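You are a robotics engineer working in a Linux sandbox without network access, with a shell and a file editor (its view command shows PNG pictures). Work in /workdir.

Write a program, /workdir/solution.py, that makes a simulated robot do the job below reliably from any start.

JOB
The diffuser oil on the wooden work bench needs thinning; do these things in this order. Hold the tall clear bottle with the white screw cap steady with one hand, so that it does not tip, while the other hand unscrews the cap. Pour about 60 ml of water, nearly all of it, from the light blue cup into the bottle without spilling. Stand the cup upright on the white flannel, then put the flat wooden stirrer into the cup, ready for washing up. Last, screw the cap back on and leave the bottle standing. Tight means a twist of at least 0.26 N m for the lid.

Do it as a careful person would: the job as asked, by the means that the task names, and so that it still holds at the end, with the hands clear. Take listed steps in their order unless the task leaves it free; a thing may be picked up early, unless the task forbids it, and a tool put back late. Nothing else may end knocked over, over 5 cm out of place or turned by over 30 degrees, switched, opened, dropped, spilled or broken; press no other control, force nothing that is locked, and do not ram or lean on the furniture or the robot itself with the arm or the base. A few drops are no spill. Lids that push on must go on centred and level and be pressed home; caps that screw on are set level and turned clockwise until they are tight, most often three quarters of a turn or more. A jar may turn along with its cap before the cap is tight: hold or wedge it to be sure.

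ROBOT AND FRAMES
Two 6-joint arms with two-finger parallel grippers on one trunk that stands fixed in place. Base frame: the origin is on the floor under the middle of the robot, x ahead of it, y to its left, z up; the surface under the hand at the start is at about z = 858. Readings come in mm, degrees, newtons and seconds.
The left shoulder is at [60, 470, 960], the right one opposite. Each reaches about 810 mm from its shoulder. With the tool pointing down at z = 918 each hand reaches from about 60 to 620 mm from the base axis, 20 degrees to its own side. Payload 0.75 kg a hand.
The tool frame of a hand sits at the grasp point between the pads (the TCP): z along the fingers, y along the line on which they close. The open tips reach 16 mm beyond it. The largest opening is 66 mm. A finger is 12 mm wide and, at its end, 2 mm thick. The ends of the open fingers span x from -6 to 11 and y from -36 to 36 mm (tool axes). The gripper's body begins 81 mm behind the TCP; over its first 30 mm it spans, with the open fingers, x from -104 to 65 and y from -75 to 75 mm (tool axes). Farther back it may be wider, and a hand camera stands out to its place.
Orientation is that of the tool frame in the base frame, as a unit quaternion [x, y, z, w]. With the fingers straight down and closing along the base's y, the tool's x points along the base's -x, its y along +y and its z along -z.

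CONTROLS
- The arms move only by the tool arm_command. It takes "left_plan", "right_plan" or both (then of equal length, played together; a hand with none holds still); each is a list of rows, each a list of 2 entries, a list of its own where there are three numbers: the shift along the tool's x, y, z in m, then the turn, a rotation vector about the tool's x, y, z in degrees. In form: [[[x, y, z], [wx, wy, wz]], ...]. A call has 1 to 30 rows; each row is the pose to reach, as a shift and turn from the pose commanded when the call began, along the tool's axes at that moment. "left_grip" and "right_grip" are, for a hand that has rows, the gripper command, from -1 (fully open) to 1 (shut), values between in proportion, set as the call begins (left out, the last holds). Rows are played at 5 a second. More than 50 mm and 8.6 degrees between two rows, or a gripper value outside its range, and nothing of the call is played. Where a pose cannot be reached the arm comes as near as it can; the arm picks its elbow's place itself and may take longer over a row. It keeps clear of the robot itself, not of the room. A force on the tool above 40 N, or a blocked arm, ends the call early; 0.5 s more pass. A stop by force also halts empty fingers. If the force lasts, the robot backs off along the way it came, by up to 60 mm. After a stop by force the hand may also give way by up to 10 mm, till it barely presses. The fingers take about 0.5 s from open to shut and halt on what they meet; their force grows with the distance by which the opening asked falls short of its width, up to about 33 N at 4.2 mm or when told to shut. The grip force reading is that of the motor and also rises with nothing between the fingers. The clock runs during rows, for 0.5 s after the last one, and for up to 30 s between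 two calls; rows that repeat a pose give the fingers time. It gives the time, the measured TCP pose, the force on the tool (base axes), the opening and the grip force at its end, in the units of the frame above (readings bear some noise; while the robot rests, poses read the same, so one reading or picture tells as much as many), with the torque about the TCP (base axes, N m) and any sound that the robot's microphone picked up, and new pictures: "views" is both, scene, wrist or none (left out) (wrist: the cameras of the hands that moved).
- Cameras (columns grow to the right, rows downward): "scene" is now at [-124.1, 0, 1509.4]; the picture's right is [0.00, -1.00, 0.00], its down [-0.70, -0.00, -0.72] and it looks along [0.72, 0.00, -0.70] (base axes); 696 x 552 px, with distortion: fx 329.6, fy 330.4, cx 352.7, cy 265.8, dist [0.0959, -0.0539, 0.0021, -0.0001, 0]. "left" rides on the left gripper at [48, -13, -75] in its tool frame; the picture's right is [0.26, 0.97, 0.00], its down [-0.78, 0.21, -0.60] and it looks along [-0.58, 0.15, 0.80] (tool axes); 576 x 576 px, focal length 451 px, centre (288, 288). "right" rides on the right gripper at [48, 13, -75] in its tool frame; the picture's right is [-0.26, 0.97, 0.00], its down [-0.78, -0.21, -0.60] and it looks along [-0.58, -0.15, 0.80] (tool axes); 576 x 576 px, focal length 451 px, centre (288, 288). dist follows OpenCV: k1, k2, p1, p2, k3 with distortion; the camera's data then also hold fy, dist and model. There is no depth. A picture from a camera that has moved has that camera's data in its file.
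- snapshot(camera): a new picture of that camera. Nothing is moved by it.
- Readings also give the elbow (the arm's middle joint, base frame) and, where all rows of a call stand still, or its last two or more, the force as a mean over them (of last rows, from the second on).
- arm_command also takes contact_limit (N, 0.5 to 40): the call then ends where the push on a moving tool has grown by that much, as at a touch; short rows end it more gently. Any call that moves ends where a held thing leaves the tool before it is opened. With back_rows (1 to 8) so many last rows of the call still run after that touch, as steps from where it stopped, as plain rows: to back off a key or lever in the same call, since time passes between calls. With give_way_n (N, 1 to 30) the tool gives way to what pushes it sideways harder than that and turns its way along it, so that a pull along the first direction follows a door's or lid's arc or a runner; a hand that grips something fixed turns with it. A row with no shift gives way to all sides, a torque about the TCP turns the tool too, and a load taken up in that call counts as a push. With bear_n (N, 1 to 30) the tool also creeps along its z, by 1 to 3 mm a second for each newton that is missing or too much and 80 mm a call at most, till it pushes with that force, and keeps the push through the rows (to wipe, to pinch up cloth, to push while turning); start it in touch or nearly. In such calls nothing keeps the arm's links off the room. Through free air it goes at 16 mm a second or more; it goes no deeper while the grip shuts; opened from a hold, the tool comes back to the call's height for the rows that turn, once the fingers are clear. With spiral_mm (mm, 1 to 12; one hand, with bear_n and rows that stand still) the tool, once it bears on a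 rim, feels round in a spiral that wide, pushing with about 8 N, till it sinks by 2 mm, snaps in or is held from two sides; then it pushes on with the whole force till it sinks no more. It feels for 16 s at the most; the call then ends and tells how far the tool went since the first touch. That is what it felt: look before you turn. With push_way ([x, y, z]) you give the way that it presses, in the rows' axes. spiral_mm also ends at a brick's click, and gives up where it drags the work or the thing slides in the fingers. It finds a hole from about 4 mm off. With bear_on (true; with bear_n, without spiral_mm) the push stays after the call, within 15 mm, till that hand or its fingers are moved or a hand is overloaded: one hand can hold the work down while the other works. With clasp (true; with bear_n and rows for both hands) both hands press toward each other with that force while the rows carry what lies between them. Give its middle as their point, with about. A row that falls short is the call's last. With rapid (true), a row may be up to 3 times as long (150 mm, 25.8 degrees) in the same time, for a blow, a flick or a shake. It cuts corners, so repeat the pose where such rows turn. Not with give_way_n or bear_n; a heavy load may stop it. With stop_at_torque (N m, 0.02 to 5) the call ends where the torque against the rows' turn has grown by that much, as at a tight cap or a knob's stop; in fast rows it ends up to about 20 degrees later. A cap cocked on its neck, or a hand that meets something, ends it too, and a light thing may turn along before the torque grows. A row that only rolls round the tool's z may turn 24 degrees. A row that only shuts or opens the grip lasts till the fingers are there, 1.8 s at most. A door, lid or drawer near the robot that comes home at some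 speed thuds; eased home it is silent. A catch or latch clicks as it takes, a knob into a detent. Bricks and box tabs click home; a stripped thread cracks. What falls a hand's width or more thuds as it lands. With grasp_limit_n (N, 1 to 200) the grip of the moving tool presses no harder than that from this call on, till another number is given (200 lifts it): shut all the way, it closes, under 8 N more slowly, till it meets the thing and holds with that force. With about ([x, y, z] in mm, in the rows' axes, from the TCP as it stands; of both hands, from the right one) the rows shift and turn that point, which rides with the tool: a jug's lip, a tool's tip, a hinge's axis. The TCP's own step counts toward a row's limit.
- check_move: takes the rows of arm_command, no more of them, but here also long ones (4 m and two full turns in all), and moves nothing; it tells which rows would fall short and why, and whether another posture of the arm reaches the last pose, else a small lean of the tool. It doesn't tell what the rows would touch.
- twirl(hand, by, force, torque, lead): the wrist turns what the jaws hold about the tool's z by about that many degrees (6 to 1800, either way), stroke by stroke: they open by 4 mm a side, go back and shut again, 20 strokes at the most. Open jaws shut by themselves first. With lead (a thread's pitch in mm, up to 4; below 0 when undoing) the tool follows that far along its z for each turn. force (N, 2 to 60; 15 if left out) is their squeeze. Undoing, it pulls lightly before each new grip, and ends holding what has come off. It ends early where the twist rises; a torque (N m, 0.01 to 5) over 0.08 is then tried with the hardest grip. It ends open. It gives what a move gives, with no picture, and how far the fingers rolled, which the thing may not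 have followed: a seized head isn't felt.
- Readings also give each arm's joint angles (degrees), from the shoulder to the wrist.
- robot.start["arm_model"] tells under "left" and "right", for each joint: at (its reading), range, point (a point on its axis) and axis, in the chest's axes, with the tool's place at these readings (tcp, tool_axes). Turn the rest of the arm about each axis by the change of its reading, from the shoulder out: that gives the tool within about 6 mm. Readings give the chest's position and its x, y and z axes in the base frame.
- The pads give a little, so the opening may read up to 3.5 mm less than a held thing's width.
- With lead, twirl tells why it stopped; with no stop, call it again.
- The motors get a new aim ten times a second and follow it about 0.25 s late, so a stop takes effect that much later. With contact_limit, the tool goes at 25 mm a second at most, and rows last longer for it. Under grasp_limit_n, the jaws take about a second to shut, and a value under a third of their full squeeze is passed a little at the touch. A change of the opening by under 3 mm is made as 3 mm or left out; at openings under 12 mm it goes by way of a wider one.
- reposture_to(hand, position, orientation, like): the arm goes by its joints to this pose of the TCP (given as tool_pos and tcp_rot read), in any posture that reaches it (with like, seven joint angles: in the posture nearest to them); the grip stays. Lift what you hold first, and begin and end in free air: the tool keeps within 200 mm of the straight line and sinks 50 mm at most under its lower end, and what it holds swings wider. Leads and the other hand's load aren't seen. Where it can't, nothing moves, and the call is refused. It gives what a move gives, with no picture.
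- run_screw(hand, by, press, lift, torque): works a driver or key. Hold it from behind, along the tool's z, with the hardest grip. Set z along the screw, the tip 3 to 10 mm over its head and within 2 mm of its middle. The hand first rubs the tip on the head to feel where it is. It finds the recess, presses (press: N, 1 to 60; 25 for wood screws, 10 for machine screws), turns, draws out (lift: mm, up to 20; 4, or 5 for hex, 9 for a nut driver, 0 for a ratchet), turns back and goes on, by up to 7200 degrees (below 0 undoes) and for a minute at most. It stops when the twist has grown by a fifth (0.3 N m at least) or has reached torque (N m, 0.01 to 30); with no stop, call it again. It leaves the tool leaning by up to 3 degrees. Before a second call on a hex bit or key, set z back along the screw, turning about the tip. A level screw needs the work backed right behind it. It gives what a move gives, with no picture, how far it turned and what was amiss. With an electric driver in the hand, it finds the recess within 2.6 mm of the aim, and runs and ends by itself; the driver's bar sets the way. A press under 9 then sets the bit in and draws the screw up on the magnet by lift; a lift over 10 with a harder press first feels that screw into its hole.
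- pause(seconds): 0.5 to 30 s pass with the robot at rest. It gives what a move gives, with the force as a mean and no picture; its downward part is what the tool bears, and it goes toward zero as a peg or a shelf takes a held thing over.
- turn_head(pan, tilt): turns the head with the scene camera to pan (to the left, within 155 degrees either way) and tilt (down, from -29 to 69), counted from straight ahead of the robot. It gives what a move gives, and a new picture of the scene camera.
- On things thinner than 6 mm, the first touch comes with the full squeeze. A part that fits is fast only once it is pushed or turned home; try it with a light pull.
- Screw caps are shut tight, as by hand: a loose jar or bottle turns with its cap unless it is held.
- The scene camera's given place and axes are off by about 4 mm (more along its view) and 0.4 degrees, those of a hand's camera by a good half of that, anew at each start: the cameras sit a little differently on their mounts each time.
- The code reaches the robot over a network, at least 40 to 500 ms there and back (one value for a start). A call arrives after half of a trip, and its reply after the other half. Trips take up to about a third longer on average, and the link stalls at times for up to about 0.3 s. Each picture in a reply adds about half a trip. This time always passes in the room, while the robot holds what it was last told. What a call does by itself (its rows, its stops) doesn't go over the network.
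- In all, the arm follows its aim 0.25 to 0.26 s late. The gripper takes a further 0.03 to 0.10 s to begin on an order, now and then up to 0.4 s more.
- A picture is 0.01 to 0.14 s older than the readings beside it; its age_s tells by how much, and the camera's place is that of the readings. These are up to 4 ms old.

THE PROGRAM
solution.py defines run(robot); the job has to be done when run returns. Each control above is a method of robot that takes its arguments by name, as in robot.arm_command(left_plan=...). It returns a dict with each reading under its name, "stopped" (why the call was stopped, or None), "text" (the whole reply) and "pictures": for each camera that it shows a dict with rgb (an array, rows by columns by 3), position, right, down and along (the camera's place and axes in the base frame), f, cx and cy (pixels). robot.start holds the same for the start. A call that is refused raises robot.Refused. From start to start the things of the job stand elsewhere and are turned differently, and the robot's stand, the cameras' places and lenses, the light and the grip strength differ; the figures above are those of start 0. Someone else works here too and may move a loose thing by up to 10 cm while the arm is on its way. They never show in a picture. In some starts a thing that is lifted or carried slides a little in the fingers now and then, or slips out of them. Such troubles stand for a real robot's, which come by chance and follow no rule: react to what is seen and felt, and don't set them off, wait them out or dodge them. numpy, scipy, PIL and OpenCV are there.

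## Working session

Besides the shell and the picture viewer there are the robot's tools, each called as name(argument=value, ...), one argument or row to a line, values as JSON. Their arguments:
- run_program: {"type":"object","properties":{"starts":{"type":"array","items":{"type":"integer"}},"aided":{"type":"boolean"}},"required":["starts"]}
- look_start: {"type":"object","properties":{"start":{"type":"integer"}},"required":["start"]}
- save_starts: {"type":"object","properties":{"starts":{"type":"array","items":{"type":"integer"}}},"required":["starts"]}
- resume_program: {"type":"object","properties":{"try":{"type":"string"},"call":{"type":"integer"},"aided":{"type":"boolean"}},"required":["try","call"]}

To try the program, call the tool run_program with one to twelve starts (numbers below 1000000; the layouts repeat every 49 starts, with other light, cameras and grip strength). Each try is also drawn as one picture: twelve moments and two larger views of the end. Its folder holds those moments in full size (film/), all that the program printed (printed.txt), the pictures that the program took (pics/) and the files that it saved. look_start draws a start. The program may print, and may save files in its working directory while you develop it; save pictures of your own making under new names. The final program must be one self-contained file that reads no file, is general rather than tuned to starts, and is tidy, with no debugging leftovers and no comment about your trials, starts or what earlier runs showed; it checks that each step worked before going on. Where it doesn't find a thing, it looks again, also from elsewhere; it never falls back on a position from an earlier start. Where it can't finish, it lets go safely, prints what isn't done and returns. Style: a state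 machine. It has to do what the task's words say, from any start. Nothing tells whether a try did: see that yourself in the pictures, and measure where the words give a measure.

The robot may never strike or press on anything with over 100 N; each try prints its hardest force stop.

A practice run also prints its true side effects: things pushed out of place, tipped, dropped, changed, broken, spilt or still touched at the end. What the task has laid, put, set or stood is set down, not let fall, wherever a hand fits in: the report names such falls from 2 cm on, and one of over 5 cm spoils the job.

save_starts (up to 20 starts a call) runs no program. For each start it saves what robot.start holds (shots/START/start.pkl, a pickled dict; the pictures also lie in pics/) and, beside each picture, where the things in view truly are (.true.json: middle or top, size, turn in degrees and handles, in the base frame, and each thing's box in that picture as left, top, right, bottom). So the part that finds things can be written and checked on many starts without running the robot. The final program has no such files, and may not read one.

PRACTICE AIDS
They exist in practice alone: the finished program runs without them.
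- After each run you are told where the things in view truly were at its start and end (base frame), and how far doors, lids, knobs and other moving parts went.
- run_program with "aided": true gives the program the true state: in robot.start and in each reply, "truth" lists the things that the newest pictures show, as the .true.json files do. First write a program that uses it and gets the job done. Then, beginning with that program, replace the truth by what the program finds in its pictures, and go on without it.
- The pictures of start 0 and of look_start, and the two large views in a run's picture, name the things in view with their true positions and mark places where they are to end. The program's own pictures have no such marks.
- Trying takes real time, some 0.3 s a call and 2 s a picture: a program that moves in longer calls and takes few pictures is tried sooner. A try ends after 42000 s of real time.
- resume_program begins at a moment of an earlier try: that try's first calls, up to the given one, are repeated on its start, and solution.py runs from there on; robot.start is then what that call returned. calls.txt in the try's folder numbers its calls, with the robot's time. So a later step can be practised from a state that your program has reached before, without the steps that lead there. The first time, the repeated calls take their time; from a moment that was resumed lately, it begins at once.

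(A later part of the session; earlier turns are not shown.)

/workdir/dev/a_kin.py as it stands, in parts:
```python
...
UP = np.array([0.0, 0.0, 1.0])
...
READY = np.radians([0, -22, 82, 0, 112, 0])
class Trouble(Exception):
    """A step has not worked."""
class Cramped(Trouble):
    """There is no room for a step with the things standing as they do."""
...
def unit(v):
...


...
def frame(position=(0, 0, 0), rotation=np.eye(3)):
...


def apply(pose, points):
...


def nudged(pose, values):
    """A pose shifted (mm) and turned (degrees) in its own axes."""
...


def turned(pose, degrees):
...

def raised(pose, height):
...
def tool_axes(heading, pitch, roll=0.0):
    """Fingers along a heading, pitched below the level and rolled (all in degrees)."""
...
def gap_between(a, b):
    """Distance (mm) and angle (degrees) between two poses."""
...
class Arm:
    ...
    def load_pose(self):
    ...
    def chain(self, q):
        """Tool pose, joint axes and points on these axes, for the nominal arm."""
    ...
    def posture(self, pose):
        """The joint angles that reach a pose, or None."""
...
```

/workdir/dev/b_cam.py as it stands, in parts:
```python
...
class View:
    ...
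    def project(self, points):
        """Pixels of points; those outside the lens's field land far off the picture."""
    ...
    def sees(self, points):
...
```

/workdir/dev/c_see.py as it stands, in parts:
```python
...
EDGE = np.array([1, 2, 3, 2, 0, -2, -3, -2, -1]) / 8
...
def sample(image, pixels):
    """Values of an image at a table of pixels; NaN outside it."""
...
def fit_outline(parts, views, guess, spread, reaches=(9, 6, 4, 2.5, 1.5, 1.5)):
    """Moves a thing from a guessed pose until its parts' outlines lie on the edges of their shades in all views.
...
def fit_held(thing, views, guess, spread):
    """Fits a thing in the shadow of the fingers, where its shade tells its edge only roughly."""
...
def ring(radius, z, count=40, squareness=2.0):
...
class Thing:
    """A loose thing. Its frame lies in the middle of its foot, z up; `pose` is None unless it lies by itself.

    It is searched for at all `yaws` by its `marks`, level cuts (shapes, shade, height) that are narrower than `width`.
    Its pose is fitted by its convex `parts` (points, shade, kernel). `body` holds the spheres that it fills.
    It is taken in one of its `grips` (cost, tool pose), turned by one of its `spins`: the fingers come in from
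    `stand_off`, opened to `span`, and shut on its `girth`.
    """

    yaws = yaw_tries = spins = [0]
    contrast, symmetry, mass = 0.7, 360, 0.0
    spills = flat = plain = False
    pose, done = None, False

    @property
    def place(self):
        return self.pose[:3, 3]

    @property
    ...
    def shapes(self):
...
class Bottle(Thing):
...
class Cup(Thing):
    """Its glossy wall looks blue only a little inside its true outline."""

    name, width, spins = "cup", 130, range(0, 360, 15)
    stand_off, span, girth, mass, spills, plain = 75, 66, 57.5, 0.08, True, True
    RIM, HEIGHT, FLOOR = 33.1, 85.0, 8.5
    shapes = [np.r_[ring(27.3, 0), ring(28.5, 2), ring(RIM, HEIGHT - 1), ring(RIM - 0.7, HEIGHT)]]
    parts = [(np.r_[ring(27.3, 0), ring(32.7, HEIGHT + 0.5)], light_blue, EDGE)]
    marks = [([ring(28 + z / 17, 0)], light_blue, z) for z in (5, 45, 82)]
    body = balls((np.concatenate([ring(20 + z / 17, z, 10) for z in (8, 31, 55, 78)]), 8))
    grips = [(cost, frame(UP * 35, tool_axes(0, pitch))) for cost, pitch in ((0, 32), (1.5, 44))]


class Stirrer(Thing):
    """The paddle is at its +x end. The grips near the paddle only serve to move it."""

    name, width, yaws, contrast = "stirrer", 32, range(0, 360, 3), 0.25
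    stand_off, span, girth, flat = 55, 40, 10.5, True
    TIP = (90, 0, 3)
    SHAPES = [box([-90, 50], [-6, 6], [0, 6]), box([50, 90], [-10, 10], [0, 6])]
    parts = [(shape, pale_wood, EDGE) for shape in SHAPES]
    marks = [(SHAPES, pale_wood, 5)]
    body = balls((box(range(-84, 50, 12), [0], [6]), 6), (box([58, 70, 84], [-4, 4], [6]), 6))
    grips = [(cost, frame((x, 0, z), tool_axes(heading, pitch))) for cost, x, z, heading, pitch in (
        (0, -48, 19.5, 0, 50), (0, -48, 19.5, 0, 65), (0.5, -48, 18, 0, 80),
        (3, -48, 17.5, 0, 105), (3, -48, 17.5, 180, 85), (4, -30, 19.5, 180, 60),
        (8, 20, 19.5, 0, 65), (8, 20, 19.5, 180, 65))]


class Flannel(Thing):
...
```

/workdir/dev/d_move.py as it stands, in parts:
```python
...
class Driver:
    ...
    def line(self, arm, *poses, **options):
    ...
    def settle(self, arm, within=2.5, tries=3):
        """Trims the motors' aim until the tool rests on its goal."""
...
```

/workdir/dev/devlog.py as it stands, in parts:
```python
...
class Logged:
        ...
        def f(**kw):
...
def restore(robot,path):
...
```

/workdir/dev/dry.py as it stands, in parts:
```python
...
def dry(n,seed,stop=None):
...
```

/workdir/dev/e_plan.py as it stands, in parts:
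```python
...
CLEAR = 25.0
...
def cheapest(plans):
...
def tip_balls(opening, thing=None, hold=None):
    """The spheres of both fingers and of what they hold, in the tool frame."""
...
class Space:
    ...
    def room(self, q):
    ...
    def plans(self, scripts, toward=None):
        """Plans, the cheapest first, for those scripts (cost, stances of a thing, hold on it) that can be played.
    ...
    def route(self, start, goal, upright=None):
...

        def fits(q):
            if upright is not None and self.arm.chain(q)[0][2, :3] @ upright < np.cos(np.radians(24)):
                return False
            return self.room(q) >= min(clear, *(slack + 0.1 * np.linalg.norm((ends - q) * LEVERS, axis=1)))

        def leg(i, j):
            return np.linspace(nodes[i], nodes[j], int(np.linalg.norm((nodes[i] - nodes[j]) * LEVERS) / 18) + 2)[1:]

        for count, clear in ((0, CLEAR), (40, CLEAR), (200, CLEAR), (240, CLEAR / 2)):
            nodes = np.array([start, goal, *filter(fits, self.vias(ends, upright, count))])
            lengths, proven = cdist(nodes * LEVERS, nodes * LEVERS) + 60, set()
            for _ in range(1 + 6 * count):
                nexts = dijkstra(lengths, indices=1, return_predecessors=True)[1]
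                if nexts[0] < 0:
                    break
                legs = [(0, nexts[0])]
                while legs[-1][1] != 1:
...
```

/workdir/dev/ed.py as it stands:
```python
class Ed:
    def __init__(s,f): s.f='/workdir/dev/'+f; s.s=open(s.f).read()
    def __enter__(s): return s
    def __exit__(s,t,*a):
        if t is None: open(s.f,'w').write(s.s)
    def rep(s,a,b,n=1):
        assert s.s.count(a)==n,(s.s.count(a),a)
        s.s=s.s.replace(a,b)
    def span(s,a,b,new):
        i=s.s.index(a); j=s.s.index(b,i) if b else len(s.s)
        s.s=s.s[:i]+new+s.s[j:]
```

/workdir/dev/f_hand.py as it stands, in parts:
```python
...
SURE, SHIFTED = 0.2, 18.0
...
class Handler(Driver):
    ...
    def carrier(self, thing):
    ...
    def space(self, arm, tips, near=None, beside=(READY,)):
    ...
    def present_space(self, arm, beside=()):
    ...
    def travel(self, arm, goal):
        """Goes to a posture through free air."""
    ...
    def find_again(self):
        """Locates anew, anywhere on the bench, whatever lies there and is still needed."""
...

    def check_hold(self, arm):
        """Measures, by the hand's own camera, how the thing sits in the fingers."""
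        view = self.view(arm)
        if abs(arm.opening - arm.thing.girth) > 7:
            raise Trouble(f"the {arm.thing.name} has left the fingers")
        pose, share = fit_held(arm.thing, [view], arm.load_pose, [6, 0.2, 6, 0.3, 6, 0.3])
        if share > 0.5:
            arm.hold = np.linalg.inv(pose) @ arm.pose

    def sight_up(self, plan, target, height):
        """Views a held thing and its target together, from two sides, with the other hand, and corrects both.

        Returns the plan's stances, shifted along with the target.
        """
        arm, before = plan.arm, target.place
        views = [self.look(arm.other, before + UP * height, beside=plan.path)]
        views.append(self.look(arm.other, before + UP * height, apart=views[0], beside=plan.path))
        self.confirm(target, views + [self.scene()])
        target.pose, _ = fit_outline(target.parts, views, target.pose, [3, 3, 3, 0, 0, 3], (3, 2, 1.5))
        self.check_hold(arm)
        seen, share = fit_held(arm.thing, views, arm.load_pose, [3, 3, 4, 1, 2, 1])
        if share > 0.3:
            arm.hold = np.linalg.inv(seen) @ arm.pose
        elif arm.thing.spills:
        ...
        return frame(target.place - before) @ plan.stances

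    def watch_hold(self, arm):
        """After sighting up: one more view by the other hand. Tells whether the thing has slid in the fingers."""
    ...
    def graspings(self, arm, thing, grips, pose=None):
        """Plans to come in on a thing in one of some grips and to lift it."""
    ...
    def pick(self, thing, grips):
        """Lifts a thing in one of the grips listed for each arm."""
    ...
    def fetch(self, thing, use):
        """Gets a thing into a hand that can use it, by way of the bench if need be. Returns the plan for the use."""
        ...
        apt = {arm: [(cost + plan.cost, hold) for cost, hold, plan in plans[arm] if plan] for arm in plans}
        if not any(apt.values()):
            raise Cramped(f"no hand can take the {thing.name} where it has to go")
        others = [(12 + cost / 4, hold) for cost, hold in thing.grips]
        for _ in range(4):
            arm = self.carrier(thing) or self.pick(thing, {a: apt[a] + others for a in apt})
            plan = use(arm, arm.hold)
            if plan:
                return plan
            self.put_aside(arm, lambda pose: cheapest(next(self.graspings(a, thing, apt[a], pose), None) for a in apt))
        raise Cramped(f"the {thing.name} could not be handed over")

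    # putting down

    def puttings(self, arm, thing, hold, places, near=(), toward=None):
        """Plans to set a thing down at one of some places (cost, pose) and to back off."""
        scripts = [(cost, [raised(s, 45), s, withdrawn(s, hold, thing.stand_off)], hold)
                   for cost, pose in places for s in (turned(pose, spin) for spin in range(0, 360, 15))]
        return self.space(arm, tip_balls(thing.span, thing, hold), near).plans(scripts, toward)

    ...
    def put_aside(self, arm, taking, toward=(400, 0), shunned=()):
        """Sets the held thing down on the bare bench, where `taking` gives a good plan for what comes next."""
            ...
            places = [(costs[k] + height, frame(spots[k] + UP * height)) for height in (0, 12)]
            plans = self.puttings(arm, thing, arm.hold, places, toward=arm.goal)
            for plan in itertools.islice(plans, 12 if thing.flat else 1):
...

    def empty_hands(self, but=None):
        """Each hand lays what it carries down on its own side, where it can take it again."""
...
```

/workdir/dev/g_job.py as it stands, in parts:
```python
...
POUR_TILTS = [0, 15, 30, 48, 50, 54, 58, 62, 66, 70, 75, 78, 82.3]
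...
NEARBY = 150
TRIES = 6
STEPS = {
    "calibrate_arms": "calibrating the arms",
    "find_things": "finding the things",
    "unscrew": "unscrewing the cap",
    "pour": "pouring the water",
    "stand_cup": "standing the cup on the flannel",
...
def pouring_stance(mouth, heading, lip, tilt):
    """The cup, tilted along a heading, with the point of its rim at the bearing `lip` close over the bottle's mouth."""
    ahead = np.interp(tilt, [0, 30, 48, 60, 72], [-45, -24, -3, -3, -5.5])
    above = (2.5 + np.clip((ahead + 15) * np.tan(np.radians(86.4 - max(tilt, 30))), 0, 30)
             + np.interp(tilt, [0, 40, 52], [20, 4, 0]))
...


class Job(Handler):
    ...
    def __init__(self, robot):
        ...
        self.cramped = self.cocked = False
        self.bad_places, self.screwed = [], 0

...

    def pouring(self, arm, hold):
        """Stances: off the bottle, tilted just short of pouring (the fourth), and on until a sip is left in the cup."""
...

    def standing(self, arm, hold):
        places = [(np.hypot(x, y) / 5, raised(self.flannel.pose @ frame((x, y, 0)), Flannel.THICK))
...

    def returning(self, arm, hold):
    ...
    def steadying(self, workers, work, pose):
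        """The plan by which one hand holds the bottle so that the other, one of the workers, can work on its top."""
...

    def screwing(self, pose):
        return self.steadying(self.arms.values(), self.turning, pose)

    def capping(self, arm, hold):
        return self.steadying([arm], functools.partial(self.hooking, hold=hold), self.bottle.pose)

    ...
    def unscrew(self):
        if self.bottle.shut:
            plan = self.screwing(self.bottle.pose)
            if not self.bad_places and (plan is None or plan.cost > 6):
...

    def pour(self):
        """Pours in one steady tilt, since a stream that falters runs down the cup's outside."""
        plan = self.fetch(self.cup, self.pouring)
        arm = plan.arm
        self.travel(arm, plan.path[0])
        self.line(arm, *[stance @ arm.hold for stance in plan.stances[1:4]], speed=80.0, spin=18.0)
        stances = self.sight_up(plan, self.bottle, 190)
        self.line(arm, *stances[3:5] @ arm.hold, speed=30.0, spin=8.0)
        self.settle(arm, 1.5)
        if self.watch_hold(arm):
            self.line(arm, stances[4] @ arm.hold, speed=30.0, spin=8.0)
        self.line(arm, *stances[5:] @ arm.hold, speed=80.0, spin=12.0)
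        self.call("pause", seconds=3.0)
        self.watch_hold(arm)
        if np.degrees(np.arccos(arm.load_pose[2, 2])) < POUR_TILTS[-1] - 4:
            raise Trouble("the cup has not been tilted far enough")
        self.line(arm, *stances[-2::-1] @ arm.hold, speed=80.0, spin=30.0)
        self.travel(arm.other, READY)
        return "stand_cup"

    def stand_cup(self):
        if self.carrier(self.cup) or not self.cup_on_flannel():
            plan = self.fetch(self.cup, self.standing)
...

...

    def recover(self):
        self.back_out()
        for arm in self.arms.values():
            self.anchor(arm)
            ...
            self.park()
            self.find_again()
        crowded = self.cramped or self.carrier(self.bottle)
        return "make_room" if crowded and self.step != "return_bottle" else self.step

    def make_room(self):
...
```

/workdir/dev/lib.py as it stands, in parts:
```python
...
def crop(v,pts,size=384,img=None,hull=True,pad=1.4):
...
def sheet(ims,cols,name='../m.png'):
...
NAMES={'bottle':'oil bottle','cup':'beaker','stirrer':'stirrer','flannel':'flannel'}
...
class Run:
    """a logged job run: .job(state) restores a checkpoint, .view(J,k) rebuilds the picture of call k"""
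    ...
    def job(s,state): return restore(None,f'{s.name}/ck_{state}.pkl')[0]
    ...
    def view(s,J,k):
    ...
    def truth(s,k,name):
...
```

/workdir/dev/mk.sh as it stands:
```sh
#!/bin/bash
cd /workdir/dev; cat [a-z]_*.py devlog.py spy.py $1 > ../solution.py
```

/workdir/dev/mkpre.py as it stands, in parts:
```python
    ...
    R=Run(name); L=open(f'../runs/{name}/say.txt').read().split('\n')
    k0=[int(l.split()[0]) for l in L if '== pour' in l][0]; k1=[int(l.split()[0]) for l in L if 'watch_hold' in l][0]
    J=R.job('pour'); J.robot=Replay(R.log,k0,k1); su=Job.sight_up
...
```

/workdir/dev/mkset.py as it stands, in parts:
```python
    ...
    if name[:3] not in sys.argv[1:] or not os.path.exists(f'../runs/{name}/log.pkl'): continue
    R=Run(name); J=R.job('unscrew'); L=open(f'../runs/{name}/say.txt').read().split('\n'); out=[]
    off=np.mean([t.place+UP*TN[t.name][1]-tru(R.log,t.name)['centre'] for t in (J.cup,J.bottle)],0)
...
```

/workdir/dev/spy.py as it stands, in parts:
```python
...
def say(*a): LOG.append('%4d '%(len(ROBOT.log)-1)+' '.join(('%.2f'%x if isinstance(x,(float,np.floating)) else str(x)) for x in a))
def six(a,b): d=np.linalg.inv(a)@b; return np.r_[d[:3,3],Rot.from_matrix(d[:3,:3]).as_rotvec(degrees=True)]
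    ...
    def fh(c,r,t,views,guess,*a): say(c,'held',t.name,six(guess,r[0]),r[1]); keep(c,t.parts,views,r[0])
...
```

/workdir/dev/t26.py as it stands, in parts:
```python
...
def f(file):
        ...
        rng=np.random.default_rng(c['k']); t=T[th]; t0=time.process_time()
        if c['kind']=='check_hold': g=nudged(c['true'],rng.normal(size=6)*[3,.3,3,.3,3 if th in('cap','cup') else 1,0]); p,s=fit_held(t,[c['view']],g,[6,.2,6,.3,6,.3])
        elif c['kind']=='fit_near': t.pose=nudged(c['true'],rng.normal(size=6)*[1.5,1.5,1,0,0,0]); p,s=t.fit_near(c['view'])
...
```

View /workdir/m.png

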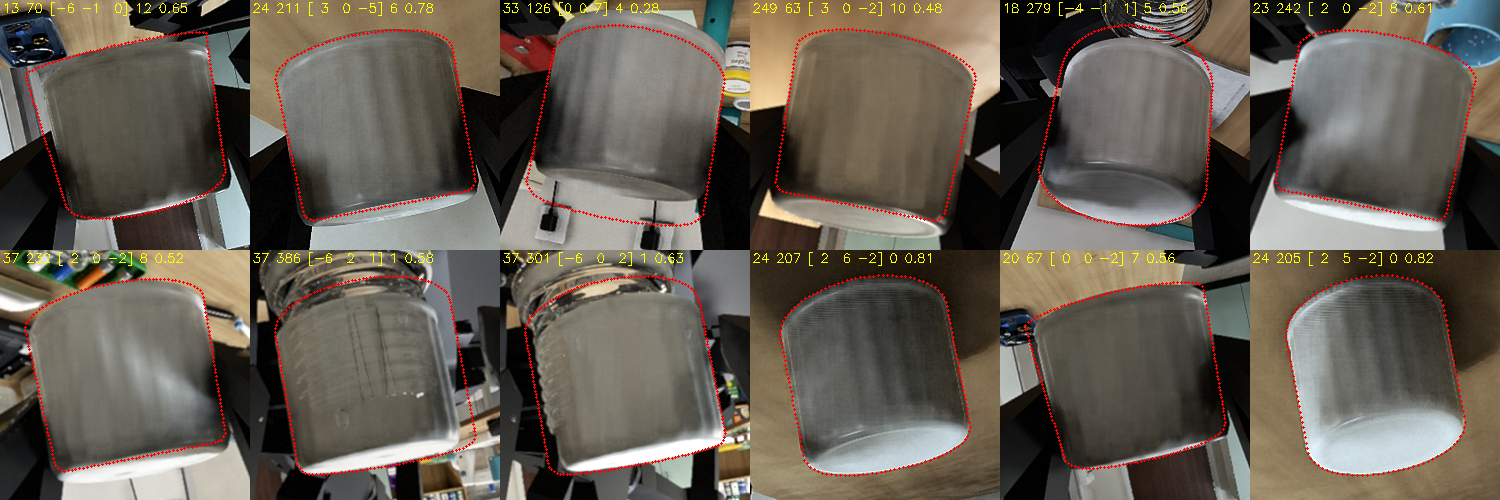

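```bash
cd /workdir/dev; cp /tmp/c_see.keep c_see.py; cat > t11.py <<'E'
from lib import *
ims=[]
zs=np.arange(55,100,.2)
for name in sys.argv[1:]:
    R=Run(name); L=open(f'../runs/{name}/say.txt').read().split('\n'); ks=[int(l.split()[0]) for l in L if 'LIP' in l][1::2] or [int(l.split()[0]) for l in L if 'watch_hold' in l][-2:]
    J=R.job('pour'); V=[R.view(J,k) for k in ks]; v=V[0]
    pose,sh=max((fit_outline([Bottle.BAND,(Bottle.COLLAR,white,EDGE),(Bottle.LABEL,white,EDGE)],[v],turned(J.bottle.pose,a),[3,3,1,0,0,6],(6,4,3,2,1.5)) for a in (-12,0,12)),key=lambda f:f[1])
    r=ring(36.5,0,360,3.3); w=apply(pose,r)-pose[:3,3]; i=(unit(w)@unit((pose[:3,3]-v.origin)*[1,1,0])).argmax(); r=np.roll(r,60-i,0)[:120]
    px=v.project(apply(pose,r[None]+UP*zs[::-1,None,None])); A,B=[np.nan_to_num(sample(x.rgb,px)) for x in V]
    d=np.median(np.abs(np.log(A+8)-np.log(B+8)).sum(2),1)[::-1]; d=ndimage.gaussian_filter1d(d,2); on=zs[d>.45*np.percentile(d,90)]
    print(name,on[0].round(1),on[-1].round(1),round((on[-1]-on[0])*5))
    o=(np.hstack([A,B])*1.6).clip(0,255).astype(np.uint8); o[::25,115:125]=255; cv2.putText(o,name[9:],(3,14),0,.5,(255,255,0),1); ims.append(o)
sheet(ims,min(len(ims),6))
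E
python t11.py 037_start{34,28,35,36,33,32} 034_start{20,21,22,23,24,25}
```

```text
037_start34 66.2 79.0 64
037_start28 65.6 77.8 61
037_start35 55.0 99.8 224
037_start36 65.8 77.4 58
037_start33 65.8 78.6 64
037_start32 59.0 78.0 95
034_start20 65.0 78.0 65
034_start21 67.4 80.0 63
034_start22 66.4 79.2 64
034_start23 61.6 78.6 85
034_start24 55.0 99.8 224
034_start25 64.2 77.4 66
```

View /workdir/m.png

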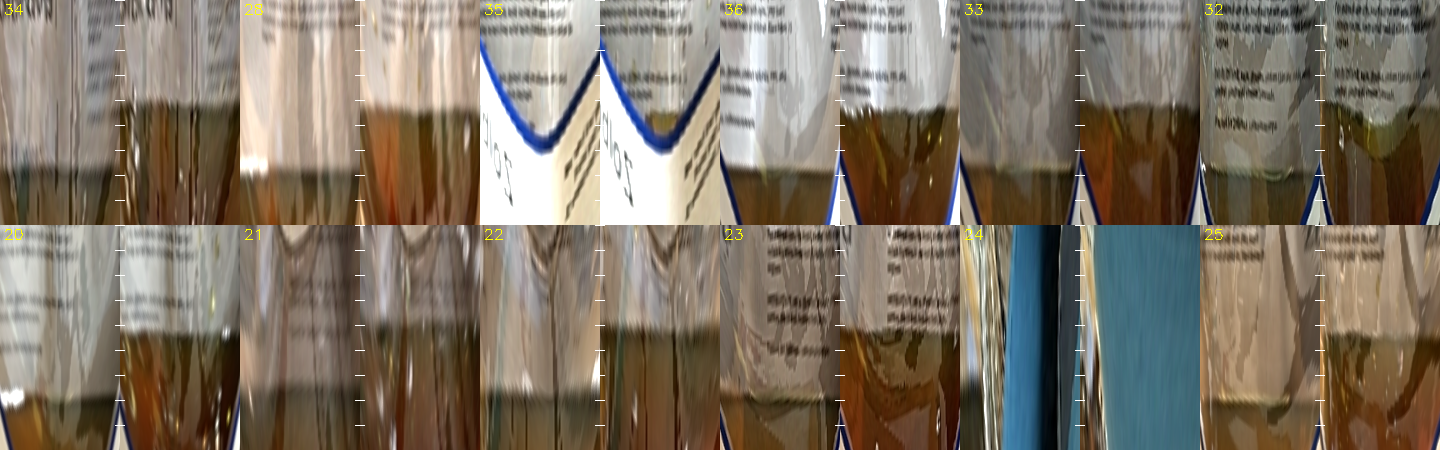

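```bash
cd /workdir/dev; python - <<'E'
from ed import Ed
with Ed('c_see.py') as e:
    e.rep('''    `stand_off`, opened to `span`, and shut on its `girth`.
    """

    yaws = yaw_tries = spins = [0]
''','''    `stand_off`, opened to `span`, and shut on its `girth`. Its `slides` (mm down, degrees) span the ways in which
    it may shift in the fingers without leaving them.
    """

    yaws = yaw_tries = spins = [0]
    slides = []
''')
    e.rep('''((0, 32), (1.5, 44))]
''','''((0, 32), (1.5, 44))]
    slides = list(itertools.product((0, 15, 30, 45), (-26, -13, 0, 13, 26)))
''')
    e.rep('''(8, 20, 19.5, 180, 65))]
''','''(8, 20, 19.5, 180, 65))]
    slides = [(0, angle) for angle in range(-50, 51, 10)]
''')
with Ed('f_hand.py') as e:
    e.span('    def check_hold','    def sight_up','''    def check_hold(self, arm):
        """Measures, by the hand's own camera, how the thing sits in the fingers."""
        view, thing, before = self.view(arm), arm.thing, arm.hold
        if abs(arm.opening - thing.girth) > 7:
            raise Trouble(f"the {thing.name} has left the fingers")

        def fit(down, degrees):
            hold = nudged(raised(before, down), (0, 0, 0, 0, degrees, 0))
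            return fit_held(thing, [view], arm.pose @ np.linalg.inv(hold), [5, 0.2, 5, 0.3, 3, 0.3])

        pose, share = fit(0, 0)
        if share < 0.62:
            fits = [found for found in itertools.starmap(fit, thing.slides) if found[1] > max(0.65, share + 0.15)]
            pose, share = max(fits, key=lambda found: found[1], default=(pose, share))
        if share > 0.5:
            arm.hold = np.linalg.inv(pose) @ arm.pose
        if max(gap_between(before, arm.hold)) > SHIFTED:
            raise Trouble(f"the {thing.name} has slid in the fingers")

''')
    e.span('''        if not any(apt.values()):
''','    # putting down','''        others = [(12 + cost / 4, hold) for cost, hold in thing.grips]
        for _ in range(4):
            if not any(apt.values()):
                break
            arm = self.carrier(thing) or self.pick(thing, {a: apt[a] + others for a in apt})
            plan = use(arm, arm.hold)
            if plan:
                return plan
            apt[arm] = [(cost, hold) for cost, hold in apt[arm] if max(gap_between(hold, arm.hold)) > 5]
            self.put_aside(arm, lambda pose: cheapest(next(self.graspings(a, thing, apt[a], pose), None) for a in apt))
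        raise Cramped(f"no hand can take the {thing.name} where it has to go")

''')
with Ed('e_plan.py') as e:
    e.rep('''        def fits(q):
            if upright is not None and self.arm.chain(q)[0][2, :3] @ upright < np.cos(np.radians(24)):
                return False
''','''        def lean(q):
            return 0 if upright is None else np.degrees(np.arccos(0.9999 * self.arm.chain(q)[0][2, :3] @ upright))

        def fits(q):
            if lean(q) > most_lean:
                return False
''')
    e.rep('''        for count, clear in ((0, CLEAR)''','''        most_lean = max(24, lean(start) + 3)
        for count, clear in ((0, CLEAR)''')
with Ed('g_job.py') as e:
    e.rep("np.interp(tilt, [0, 30, 48, 60, 72], [-45, -24, -3, -3, -5.5])","np.interp(tilt, [0, 30, 48], [-45, -24, -3])")
    e.rep("above = (2.5 + ","above = (3.2 + ")
    e.span('    def pouring(self','    def standing','''    def pouring(self, arm, hold, place):
        """Stances: off the bottle, tilted just short of pouring (the fourth), and on until only a sip is left."""
        if hold[2, 3] > Cup.HEIGHT - 32:
            return None
        scripts = []
        for heading, lip in itertools.product(range(0, 360, 10), (-60, 60, -40, 40)):
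            stances = [raised(pouring_stance(place + UP * Bottle.MOUTH, heading, lip, tilt), height)
                       for tilt, height in zip(POUR_TILTS, [60, 25, 22, 16] + [0] * 20)]
            stances[0] = frame(-35 * tool_axes(heading, 0)[:, 2]) @ stances[0]
            scripts.append((0, stances, hold))
        return next(self.space(arm, tip_balls(Cup.girth, self.cup, hold), [self.bottle]).plans(scripts), None)

''')
    e.span('    def screwing','    def capping','''    def serving(self, pose):
        """The plan to steady the bottle at a pose, with the cost of pouring into it there added."""
        plan = self.steadying(self.arms.values(), self.turning, pose)
        sequel = plan and cheapest(self.pouring(arm, Cup.grips[0][1], pose[:3, 3]) for arm in self.arms.values())
        return sequel and plan._replace(cost=plan.cost + sequel.cost)

''')
    e.rep('self.screwing','self.serving',2)
    e.span('    def pour(self','    def stand_cup','''    def pour(self):
        """Pours in one steady tilt: a stream that falters runs down the cup's outside, a fast one overshoots."""
        plan = self.fetch(self.cup, functools.partial(self.pouring, place=self.bottle.place))
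        arm = plan.arm
        self.travel(arm, plan.path[0])
        self.check_hold(arm)
        self.line(arm, *[stance @ arm.hold for stance in plan.stances[1:4]], speed=80.0, spin=18.0)
        stances = self.sight_up(plan, self.bottle, 190)
        self.line(arm, *stances[3:5] @ arm.hold, speed=30.0, spin=8.0)
        self.settle(arm, 1.5)
        if self.watch_hold(arm):
            self.line(arm, stances[4] @ arm.hold, speed=30.0, spin=8.0)
        self.line(arm, *stances[5:] @ arm.hold, speed=80.0, spin=7.5)
        self.watch_hold(arm)
        if np.degrees(np.arccos(arm.load_pose[2, 2])) < POUR_TILTS[-1] - 4:
            raise Trouble("the cup has not been tilted far enough")
        self.step = "stand_cup"
        self.line(arm, *stances[-2::-1] @ arm.hold, speed=80.0, spin=25.0)
        self.travel(arm.other, READY)
        return "stand_cup"

''')
    e.span('        self.bad_places, self.screwed = [], 0','    # plans','''        self.bad_places, self.screwed, self.troubles = [], 0, collections.Counter()

    def run(self):
        state = "calibrate_arms"
        while state:
            self.step = state if state in STEPS else self.step
            self.whim = self.chance.normal(0, 3, 3) * (self.troubles[self.step] > 1)
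            try:
                state = getattr(self, state)()
            except (Trouble, ValueError, IndexError, cv2.error) as trouble:
                print(f"Trouble in {STEPS[self.step]}: {trouble}")
                self.troubles[self.step] += 3 if isinstance(trouble, Stuck) else 1
                self.cramped = isinstance(trouble, Cramped)
                state = "recover" if self.troubles[self.step] < TRIES else "give_up"

''')
    e.rep('''    def recover(self):
''','''    def recover(self):
        """Clears the hands and looks round. After every third trouble they lay down their load, to take it afresh."""
''')
    e.rep('''            self.find_again()
''','''            self.find_again()
        if self.troubles[self.step] % 3 == 0:
            self.empty_hands(but=self.bottle)
''')
    e.rep("TRIES = 6","TRIES = 8")
E
sed -i 's/\[6,.2,6,.3,6,.3\]/[5,.2,5,.3,3,.3]/; s/\*\[3,.3,3,.3,3 if th in(.cap.,.cup.) else 1,0\]/*[2.5,.3,2.5,.3,1.5,0]/' t26.py; for t in cap cup bottle; do python t26.py $t check_hold; done
cat > t27.py <<'E'
from lib import *
def chk(name,k,th,hold=None):
    R=Run(name); J=R.job('pour'); v=R.view(J,k); a=v.carrier; a.thing=getattr(J,th); a.hold=a.thing.grips[0][1] if hold is None else hold; J.view=lambda arm:v; t=time.time()
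    try: J.check_hold(a)
    except Trouble as e: print(e,end=' ')
    T=R.truth(k,NAMES[th]); print(k,apply(a.load_pose,UP*42.5)-T['centre'],np.degrees(np.arccos(a.load_pose[2,2])).round(),T['tilt'],a.hold[:3,3],'%.1fs'%(time.time()-t))
for k in (225,233,253,271,279,299,318): chk('037_start38',k,'cup')
E
python t27.py
```

```text
check_hold 123 med [0.5 0.1 0.5] err [1.5 2.7 6.1 7.2] tilt [0.6 1.7 3.2 6.6] share [40.5 50.4 59.1 80.5] 0.15s
check_hold 113 med [-0.1  0.1 -0.3] err [1.7 2.9 3.9 4.8] tilt [1.2 2.2 2.7 2.9] share [64.4 71.4 73.3 82.1] 0.20s
check_hold 22 med [ 0.4  0.1 -0.3] err [2.3 3.7 6.6 8.3] tilt [0.6 1.  1.3 1.6] share [31.8 38.  43.5 61.1] 0.32s
225 [-2.9 -2.5 -4.3] 2.0 0 [ 1.   0.5 36.4] 0.3s
the cup has slid in the fingers 233 [-0.4 -2.8 -2.3] 48.0 49 [15.6  0.7 75.6] 3.5s
the cup has slid in the fingers 253 [-2.  -3.4 -2.3] 3.0 3 [18.7  0.4 74.1] 3.7s
271 [-1.4 -1.7 30.6] 0.0 26 [ 0.  0. 35.] 4.1s
the cup has slid in the fingers 279 [ 0.8 19.8 24. ] 41.0 42 [17.6  1.1 29.8] 0.2s
the cup has slid in the fingers 299 [-6.5 -5.2 27.8] 2.0 2 [19.   0.7 32.1] 3.4s
the cup has slid in the fingers 318 [-4.7 -5.2 24.7] 2.0 2 [18.7  0.4 35.8] 3.3s
```

```bash
cd /workdir/dev; python - <<'E'
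from ed import Ed
with Ed('c_see.py') as e:
    e.rep("list(itertools.product((0, 15, 30, 45), (-26, -13, 0, 13, 26)))","list(itertools.product((0, 16), (0, 14, 28, 42), (-26, -13, 0, 13, 26)))")
    e.rep("[(0, angle) for","[(0, 0, angle) for")
    e.rep('''Its `slides` (mm down, degrees) span the ways in which
    it may shift in the fingers without leaving them.''','''Its `slides` (mm inward, mm down, degrees) span the
    ways in which it may shift in the fingers without leaving them.''')
with Ed('f_hand.py') as e:
    e.rep("def fit(down, degrees):","def fit(inward, down, degrees):")
    e.rep("nudged(raised(before, down), (0","nudged(frame((inward, 0, down)) @ before, (0")
    e.rep('''fit(0, 0)
        if share < 0.62:
            fits = [found for found in itertools.starmap(fit, thing.slides) if found[1] > max(0.65, share + 0.15)]
''','''fit(0, 0, 0)
        if share < 0.66 or max(gap_between(pose, arm.load_pose)) > 10:
            fits = [found for found in itertools.starmap(fit, thing.slides) if found[1] > max(0.65, share + 0.05)]
''')
E
python t27.py; cat >> t27.py <<'E'
import lib
for k in (271,279,299):
    A=[]; fh=fit_held
    def w(t,v,*a): r=fh(t,v,*a); A.append((r[1],(np.linalg.inv(r[0])@v[0].tool)[:3,3],crop(v[0],apply(r[0],t.shapes[0]),250))); return r
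    lib.fit_held=w; chk('037_start38',k,'cup'); lib.fit_held=fh; A.sort(key=lambda a:-a[0]); print([(round(a[0],2),int(a[1][2])) for a in A[:12]])
    I=globals().get('I',[])+[a[2] for a in A[:6]]
sheet(I,6)
E
python t27.py | tail -6 | sed 's/np.float64//g'
```

```text
225 [-2.9 -2.5 -4.3] 2.0 0 [ 1.   0.5 36.4] 0.2s
the cup has slid in the fingers 233 [-0.4 -2.8 -2.3] 48.0 49 [15.5  0.8 75.6] 7.6s
the cup has slid in the fingers 253 [-2.2 -3.7 -3.1] 1.0 3 [18.2  0.3 75.5] 7.4s
the cup has slid in the fingers 271 [-1.8 -2.4 -4.5] 27.0 26 [13.1  0.1 66.9] 7.2s
the cup has slid in the fingers 279 [ 0.8 19.8 24. ] 41.0 42 [17.6  1.1 29.8] 7.1s
the cup has slid in the fingers 299 [-6.3 -5.1 26.3] 3.0 2 [18.8  0.8 33.5] 7.3s
the cup has slid in the fingers 318 [-4.9 -5.4 25.1] 2.0 2 [18.8  0.7 35.3] 6.9s
the cup has slid in the fingers 271 [-1.8 -2.4 -4.5] 27.0 26 [13.1  0.1 66.9] 7.6s
[((0.67), 66), ((0.63), 67), ((0.63), 67), ((0.57), 67), ((0.55), 31), ((0.54), 65), ((0.53), 32), ((0.52), 66), ((0.52), 64), ((0.5), 65), ((0.48), 35), ((0.45), 64)]
the cup has slid in the fingers 279 [ 0.8 19.8 24. ] 41.0 42 [17.6  1.1 29.8] 6.8s
[((0.92), 29), ((0.92), 29), ((0.91), 34), ((0.9), 22), ((0.87), 65), ((0.86), 65), ((0.86), 32), ((0.85), 65), ((0.84), 65), ((0.84), 65), ((0.84), 65), ((0.84), 65)]
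the cup has slid in the fingers 299 [-6.3 -5.1 26.3] 3.0 2 [18.8  0.8 33.5] 6.9s
[((0.95), 33), ((0.95), 26), ((0.95), 32), ((0.9), 62), ((0.9), 62), ((0.9), 62), ((0.87), 62), ((0.85), 62), ((0.79), 55), ((0.74), 55), ((0.69), 34), ((0.68), 63)]
```

View /workdir/m.png

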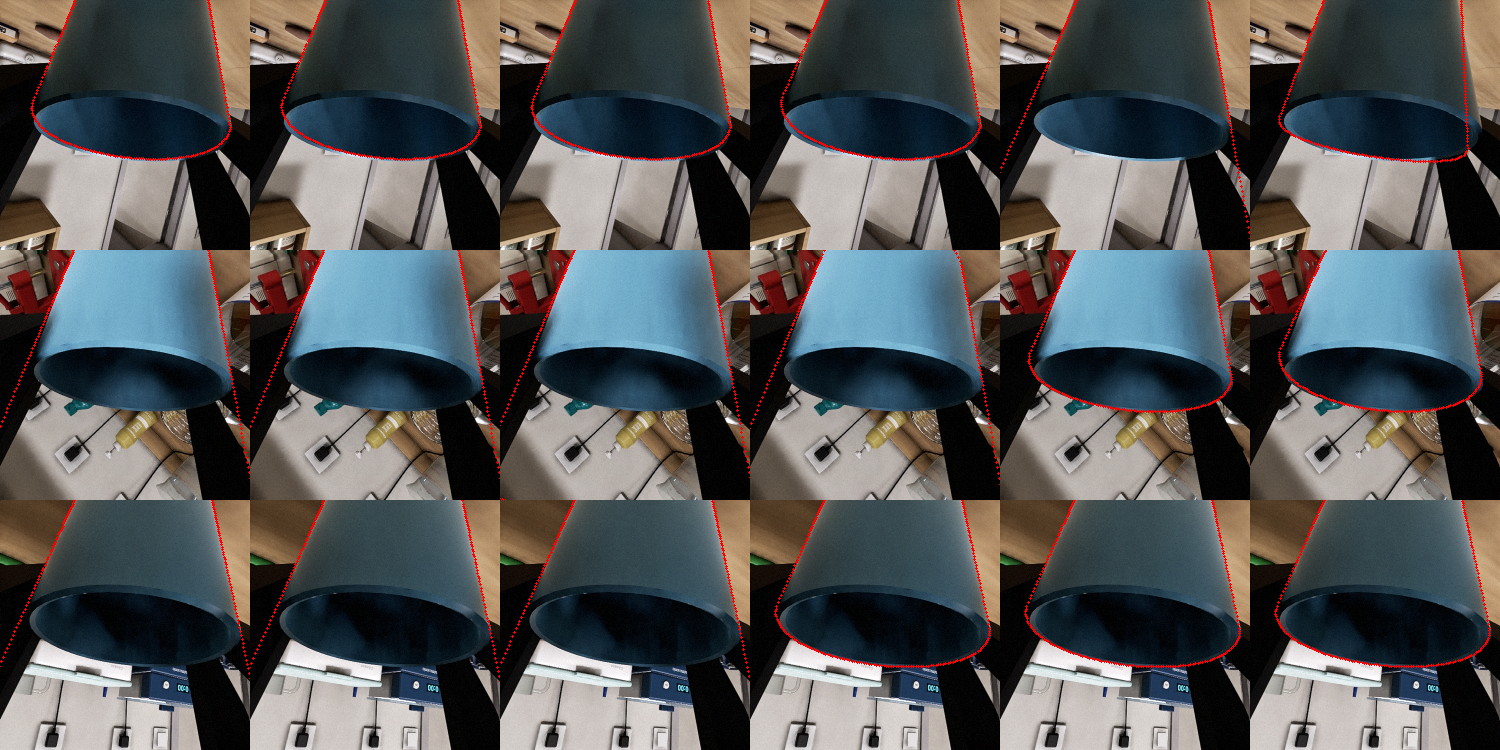

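```bash
cd /workdir/dev; python - <<'E'
from ed import Ed
with Ed('f_hand.py') as e:
    e.span("        def fit(inward","        if share > 0.5:\n            arm.hold","""        def fit(inward, down, degrees):
            hold = nudged(frame((inward, 0, down)) @ before, (0, 0, 0, 0, degrees, 0))
            return fit_held(thing, [view], arm.pose @ np.linalg.inv(hold), [5, 0.2, 5, 0.3, 3, 0.3])

        def merit(found):
            return found[1] + 0.3 * view.sees(apply(found[0], thing.shapes[0])).mean() + 0.05 * (found is fits[0])

        fits = [fit(0, 0, 0)]
        if fits[0][1] < 0.66 or max(gap_between(fits[0][0], arm.load_pose)) > 10:
            fits += [found for found in itertools.starmap(fit, thing.slides) if found[1] > 0.62]
        pose, share = max(fits, key=merit)
""")
s=open('t27.py').read(); s=s[:s.index('import lib\n')]+'''
J=Run('037_start38').job('pour')
for file in sorted(os.listdir('../runs/sets')):
    for c in restore(None,'sets/'+file):
        if c['thing'] in('stirrer','cup') and c['kind']=='check_hold' and c['tilt']<8:
            v=c['view']; a=v.carrier; a.read=v.read; a.thing=getattr(J,c['thing']); a.opening=a.thing.girth; h=a.hold=np.linalg.inv(c['true'])@a.pose; J.view=lambda arm:v
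            try: J.check_hold(a)
            except Trouble as e: print(e,end=' ')
            if max(gap_between(h,a.hold))>6: print(c['run'],c['k'],c['thing'],six(h,a.hold))
'''
open('t27.py','w').write(s)
E
python t27.py
```

```text
225 [-2.9 -2.5 -4.3] 2.0 0 [ 1.   0.5 36.4] 0.2s
the cup has slid in the fingers 233 [-0.4 -2.8 -2.3] 48.0 49 [15.5  0.8 75.6] 5.7s
the cup has slid in the fingers 253 [-2.2 -3.7 -3.1] 1.0 3 [18.2  0.3 75.5] 5.4s
the cup has slid in the fingers 271 [-1.8 -2.4 -4.5] 27.0 26 [13.1  0.1 66.9] 5.7s
the cup has slid in the fingers 279 [ 0.8 19.8 24. ] 41.0 42 [17.6  1.1 29.8] 5.4s
the cup has slid in the fingers 299 [-2.5 -3.  -2.8] 3.0 2 [15.9  0.  62.9] 5.4s
the cup has slid in the fingers 318 [-2.6 -3.8 -2.7] 2.0 2 [15.8 -0.  63.3] 5.3s
031_start19 247 stirrer [-3.4  0.4 -5.5 -0.3 -0.1 -0.4]
032_start17 153 stirrer [ 3.2 -0.6 -1.3 -0.2  6.4 -0.8]
032_start19 195 stirrer [ 1.7 -1.3 -6.  -0.8 -0.1 -0.7]
032_start29 129 stirrer [ 2.7 -1.1 -7.4 -0.3  1.8 -0.9]
034_start22 166 stirrer [ 1.1  0.7 -6.7  0.3  1.2  0.5]
034_start24 180 stirrer [-2.2 -0.8 -6.2 -0.3  1.2 -0.6]
034_start27 154 stirrer [-5.2 -0.6 -3.9  0.   0.6 -0.2]
```

```bash
cd /workdir/dev; sed -i 's/found\[1\] + 0.3 \* view.sees/found[1] + 0.6 * view.sees/' f_hand.py; python t27.py | cut -c1-110 | sed -n '5p;8,20p'; cat nopour.py; cat dry.py | head -40
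```

```text
the cup has slid in the fingers 279 [-0.6 -3.1 -3.7] 41.0 42 [13.8  0.3 65.5] 6.6s
031_start19 247 stirrer [-3.4  0.4 -5.5 -0.3 -0.1 -0.4]
031_start7 149 stirrer [ 3.6 -0.7 -6.1 -0.2 -2.7 -0.4]
032_start17 153 stirrer [ 3.2 -0.6 -1.3 -0.2  6.4 -0.8]
032_start19 195 stirrer [ 1.7 -1.3 -6.  -0.8 -0.1 -0.7]
032_start29 129 stirrer [ 2.7 -1.1 -7.4 -0.3  1.8 -0.9]
034_start22 166 stirrer [ 1.1  0.7 -6.7  0.3  1.2  0.5]
034_start24 180 stirrer [-2.2 -0.8 -6.2 -0.3  1.2 -0.6]
034_start27 154 stirrer [-5.2 -0.6 -3.9  0.   0.6 -0.2]
def _pour(self):
    plan = self.fetch(self.cup, self.pouring)
    arm = plan.arm
    self.travel(arm, plan.path[0])
    self.line(arm, *[stance @ arm.hold for stance in plan.stances[1:3]], speed=80.0, spin=18.0)
    stances = self.sight_up(plan, self.bottle, 190)
    self.line(arm, *stances[1::-1] @ arm.hold, speed=80.0, spin=30.0)
    self.travel(arm.other, READY)
    return "stand_cup"
Job.pour=_pour
from lib import *
import lib, traceback
G=vars(lib)
class FV:
    def __init__(s,arm): s.pose=arm.pose@arm.eye()
class Dry(Job):
    def call(s,*a,**k): s.n+=1; return {'stopped':None}
    def send(s,aims,**k):
        s.n+=1; s.t+=0.5+0.2*max(map(len,aims.values()))
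        for a,r in aims.items(): a.aim=r[-1]; a.read=a.goal-a.zero
        return {'stopped':None}
    def view(s,arm): return FV(arm)
    def scene(s,*a): return None
    def anchor(s,arm): pass
    def touch_down(s,arm,pose): s.line(arm,raised(pose,-3),pose)
    def grip(s,arm,o): arm.opening=o; return o
    def shut(s,arm,t):
        arm.opening=t.girth
        if not s.holder: s.ev.append(arm.name[0]+':'+t.name[:3])
    def seek(s,t,*a): return frame(np.r_[s.rng.normal(size=2)*1.2,0])@t.pose,0.7
    def shift_cap(s,arm,h): Job.shift_cap(s,arm,h); return True
    def hook_cap(s,arm,m): m[2,2,3]+=7; Job.hook_cap(s,arm,m); return True
    def inspect_cup(s): s.look(s.arms['right'],s.cup.place+UP*50,dip=55); s.park(); return True
    def stride(s,arm,axis,lead=0.):
        s.swing(arm,axis,-STRIDE,lead); s.turn+=STRIDE*(arm.opening<40); return float(s.turn>260)
    def map_bench(s,z):
        s.visited=np.concatenate([s.visited]+[t.spheres for t in s.things if t.pose is not None]); sp=s.visited
        s.bench.sides=sp[:,1].min(initial=-530)-70,sp[:,1].max(initial=480)+120
    def check_hold(s,arm):
        if s.rough and s.rng.uniform()<0.1:
            v=s.rng.uniform(-1,1,6)*[5,0,5,0,12,0]; arm.hold=nudged(arm.hold,v); s.ev.append('slide')
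    def mover(s,names):
        T=[t for t in s.things if t.pose is not None and t.name in names]; t=T[s.rng.integers(len(T))]
        for _ in range(50):
            d=s.rng.uniform(-100,100,2)
            if np.hypot(*d)>100: continue
            p=turned(frame([*d,0])@t.pose,s.rng.uniform(-20,20)); sp=moved(p,t.body)
            if t is s.flannel: sp[:,3]=25
            o=np.concatenate([x.spheres for x in s.things if x.pose is not None and x is not t])
            if (s.bench.look_up(s.bench.bare,sp[:,:3])-sp[:,3]).min()>8 and (cdist(sp[:,:2],o[:,:2])-sp[:,3:]-o[:,3]).min()>25 and abs(p[1,3])<max(470,abs(t.place[1])) and p[0,3]<max(560,t.place[0]):
```

```bash
cd /workdir/dev; sed -i 's/self.fetch(self.cup, self.pouring)/self.fetch(self.cup, functools.partial(self.pouring, place=self.bottle.place))/' nopour.py pourexp3.py; tail -28 dry.py; time python dry.py "[0]" "[3]" 2>&1 | cut -c1-170 | tail -40
```

```text
                t.pose=p; s.ev.append('mv-'+t.name[:3]); s.map_bench(0); return
G['fit_outline']=lambda parts,views,guess,*a: (guess,0.9)
G['fit_held']=lambda t,views,guess,*a: (guess,0.9)
def world_job(n,seed):
    J=restore(None,f'worlds/ck_{n}.pkl')[0]; J.__class__=Dry; J.n=J.t=J.turn=0; J.ev=[]; J.rng=np.random.default_rng([n,seed]); J.rough=seed>0
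    class r: start=pickle.load(open('/workdir/shots/0/start.pkl','rb'))
    for k,v in vars(Job(r)).items(): J.__dict__.setdefault(k,v)
    for a in J.arms.values(): a.goal=READY.copy(); a.read=a.goal-a.zero; a.aim=a.read; a.opening=66; a.entry=None
    return J
MOVES={'unscrew':['bottle'],'pour':['cup','bottle'],'stand_cup':['flannel'],'dip_stirrer':['stirrer'],'set_cap_on':['cap','bottle']}
def dry(n,seed,stop=None):
    J=world_job(n,seed); state='unscrew'; t0=time.time(); fails=collections.Counter(); seen=set()
    while state and state!=stop:
        if state not in seen and J.rough and state in MOVES and J.rng.uniform()<0.5: J.mover(MOVES[state])
        seen.add(state); J.step=state if state in STEPS else J.step
        try: state=getattr(J,state)()
        except Trouble as t:
            e='[%s: %s %s]'%(state,str(t)[:24],'<'.join(f.name for f in traceback.extract_tb(t.__traceback__)[-1:1:-1]))
            J.ev.append(e if e not in J.ev else '[*]')
            fails[J.step]+=1; state='recover'; J.cramped=isinstance(t,Cramped)
            if fails[J.step]>=TRIES or stop==sum(fails.values()): break
    J.ev.append('d%d'%gap_between(J.bottle.pose,J.home)[0] if J.home is not None and J.bottle.pose is not None else '')
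    J.line_='%s %2d/%d %3.0fs sim%3.0f %s'%('FAIL' if state else 'trbl' if fails else 'ok  ',n,seed,time.time()-t0,J.t,' '.join(J.ev))
    return J
WORLDS=sorted(int(f.split('_')[-1][:-4]) for f in glob.glob('/workdir/runs/worlds/ck_*.pkl'))
if __name__=='__main__':
    for seed in eval(sys.argv[1]):
        for n in (eval(sys.argv[2]) if len(sys.argv)>2 else WORLDS): print(dry(n,seed).line_,flush=True)
ok    3/0   4s sim360 l:bot l:cup r:cup r:sti r:cap l:bot 
real	0m4.420s
user	0m4.230s
sys	0m0.084s
```

```bash
cd /workdir/dev; sed -i 's/fails=collections.Counter()/fails=J.troubles/' dry.py; (timeout 560 python dry.py "[0,1]" > /tmp/d0.txt 2>&1 & timeout 560 python dry.py "[2,3]" > /tmp/d1.txt 2>&1; wait); cat /tmp/d0.txt /tmp/d1.txt | cut -c1-4 | sort | uniq -c; grep -hv "^ok" /tmp/d0.txt /tmp/d1.txt | cut -c1-260; grep -c "/0.*:bot" /tmp/d0.txt
```

```text
      2 FAIL
     66 ok  
      4 trbl
trbl  7/1  19s sim457 r:bot mv-bot slide l:cup mv-fla slide r:cup mv-sti l:sti [dip_stirrer: there is no place to put put_aside<fetch] slide l:bot l:sti r:sti l:cap r:cap l:bot slide d117
trbl 16/1  22s sim435 l:bot r:bot slide l:cup mv-fla [stand_cup: there is no place to put put_aside<fetch] l:bot l:cup slide mv-sti l:sti l:sti l:cap r:bot slide d138
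FAIL 19/1  93s sim551 mv-bot r:bot l:bot mv-bot r:cup mv-sti [dip_stirrer: the stirrer is out of re surround<pick<fetch] r:bot [*] l:bot [*] l:bot [*] l:bot [*] l:bot [*] r:bot slide [*] r:bot [*] d281
trbl 16/2  26s sim524 mv-bot l:bot r:bot mv-bot l:cup slide mv-fla [stand_cup: there is no place to put put_aside<fetch] l:bot l:cup r:cup slide mv-sti l:sti r:sti l:cap r:cap slide l:bot l:bot d0
FAIL  1/3  26s sim418 mv-bot r:bot mv-bot l:cup mv-fla r:cup mv-sti l:sti l:sti mv-bot [set_cap_on: no hand can take the cap fetch] l:bot l:cap r:bot l:bot [return_bottle: the left arm cannot reac move<travel] [recover: the left arm cannot reac move<travel<par
trbl  7/3  16s sim407 r:bot mv-cup l:cup mv-fla [stand_cup: there is no place to put put_aside<fetch] l:bot l:cup slide r:cup mv-sti l:sti slide mv-cap l:cap slide r:bot d72
18
```

```bash
cd /workdir/dev; cat > t28.py <<'E'
from dry import *
J=dry(1,3,stop=2); print(J.line_); a=J.arms['left']; print(a.thing,a.pose[:3,3],np.degrees(a.goal),np.degrees(a.other.goal),[(t.name,t.place) for t in J.things if t.pose is not None])
S=J.present_space(a); print(S.room(a.goal)); 
if a.thing: p=J.returning(a,a.hold); print(p.cost,np.degrees(p.path[0]),p.stances[0][:3,3],S.room(p.path[0]))
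for up in (15,40,70): q=a.posture(raised(a.pose,up)); print(up,q is not None and S.room(q))
J=dry(19,1,stop=1); print([(t.name,t.place) for t in J.things if t.pose is not None],J.stirrer.pose[:3,0])
E
python t28.py
```

```text
FAIL  1/3  18s sim417 mv-bot r:bot mv-bot l:cup mv-fla r:cup mv-sti l:sti l:sti mv-bot [set_cap_on: no hand can take the cap fetch] l:bot l:cap r:bot l:bot [return_bottle: the left arm cannot reac move<travel] 
<lib.Bottle object at 0x7fbf05c00830> [ 379.6  185.2 1069.3] [ 13.9  11.8 111.5  88.8  84.5  56.9] [  0. -22.  82.   0. 112.   0.] [('cup', array([ 516. , -181.3,  860.1])), ('stirrer', array([ 502.5, -169.8,  956.2])), ('flannel', array([ 516.5, -182.8,  856.1]))]
45.0
1.487964253144094 [ 46.1  27.9  86.3 -84.5  92.4 -65.6] [513.3 285.7 898.1] 14.581964576345932
15 51.35695196578625
40 51.35695196578625
70 51.35695196578624
[('cup', array([ 405.2, -532.9,  865.6])), ('bottle', array([ 412.8, -206.7,  858.4])), ('stirrer', array([521.7,  11. , 858.3])), ('flannel', array([ 404.5, -533.3,  861.6])), ('cap', array([ 350. , -330. ,  858.4]))] [-0.2 -1.   0. ]
```

```bash
cd /workdir/dev; python - <<'E'
from ed import Ed
with Ed('f_hand.py') as e:
    e.rep("places, near=(), toward=None):","places, near=()):")
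    e.rep("near).plans(scripts, toward)","near).plans(scripts, arm.thing and arm.goal)")
    e.rep("places, toward=arm.goal)","places)")
E
python dry.py "[3]" "[1,7]" | cut -c1-250; echo "{'fix':'nopour.py','cap':3000}" > par.txt; ./mk.sh main.py
```

```text
FAIL  1/3  26s sim413 mv-bot r:bot mv-bot l:cup mv-fla r:cup mv-sti l:sti l:sti mv-bot [set_cap_on: no hand can take the cap fetch] l:bot l:cap r:bot l:bot [return_bottle: the left arm cannot reac move<travel] [recover: the left arm cannot reac move<
trbl  7/3  17s sim406 r:bot mv-cup l:cup mv-fla [stand_cup: there is no place to put put_aside<fetch] l:bot l:cup slide r:cup mv-sti l:sti slide mv-cap l:cap slide r:bot d72
```

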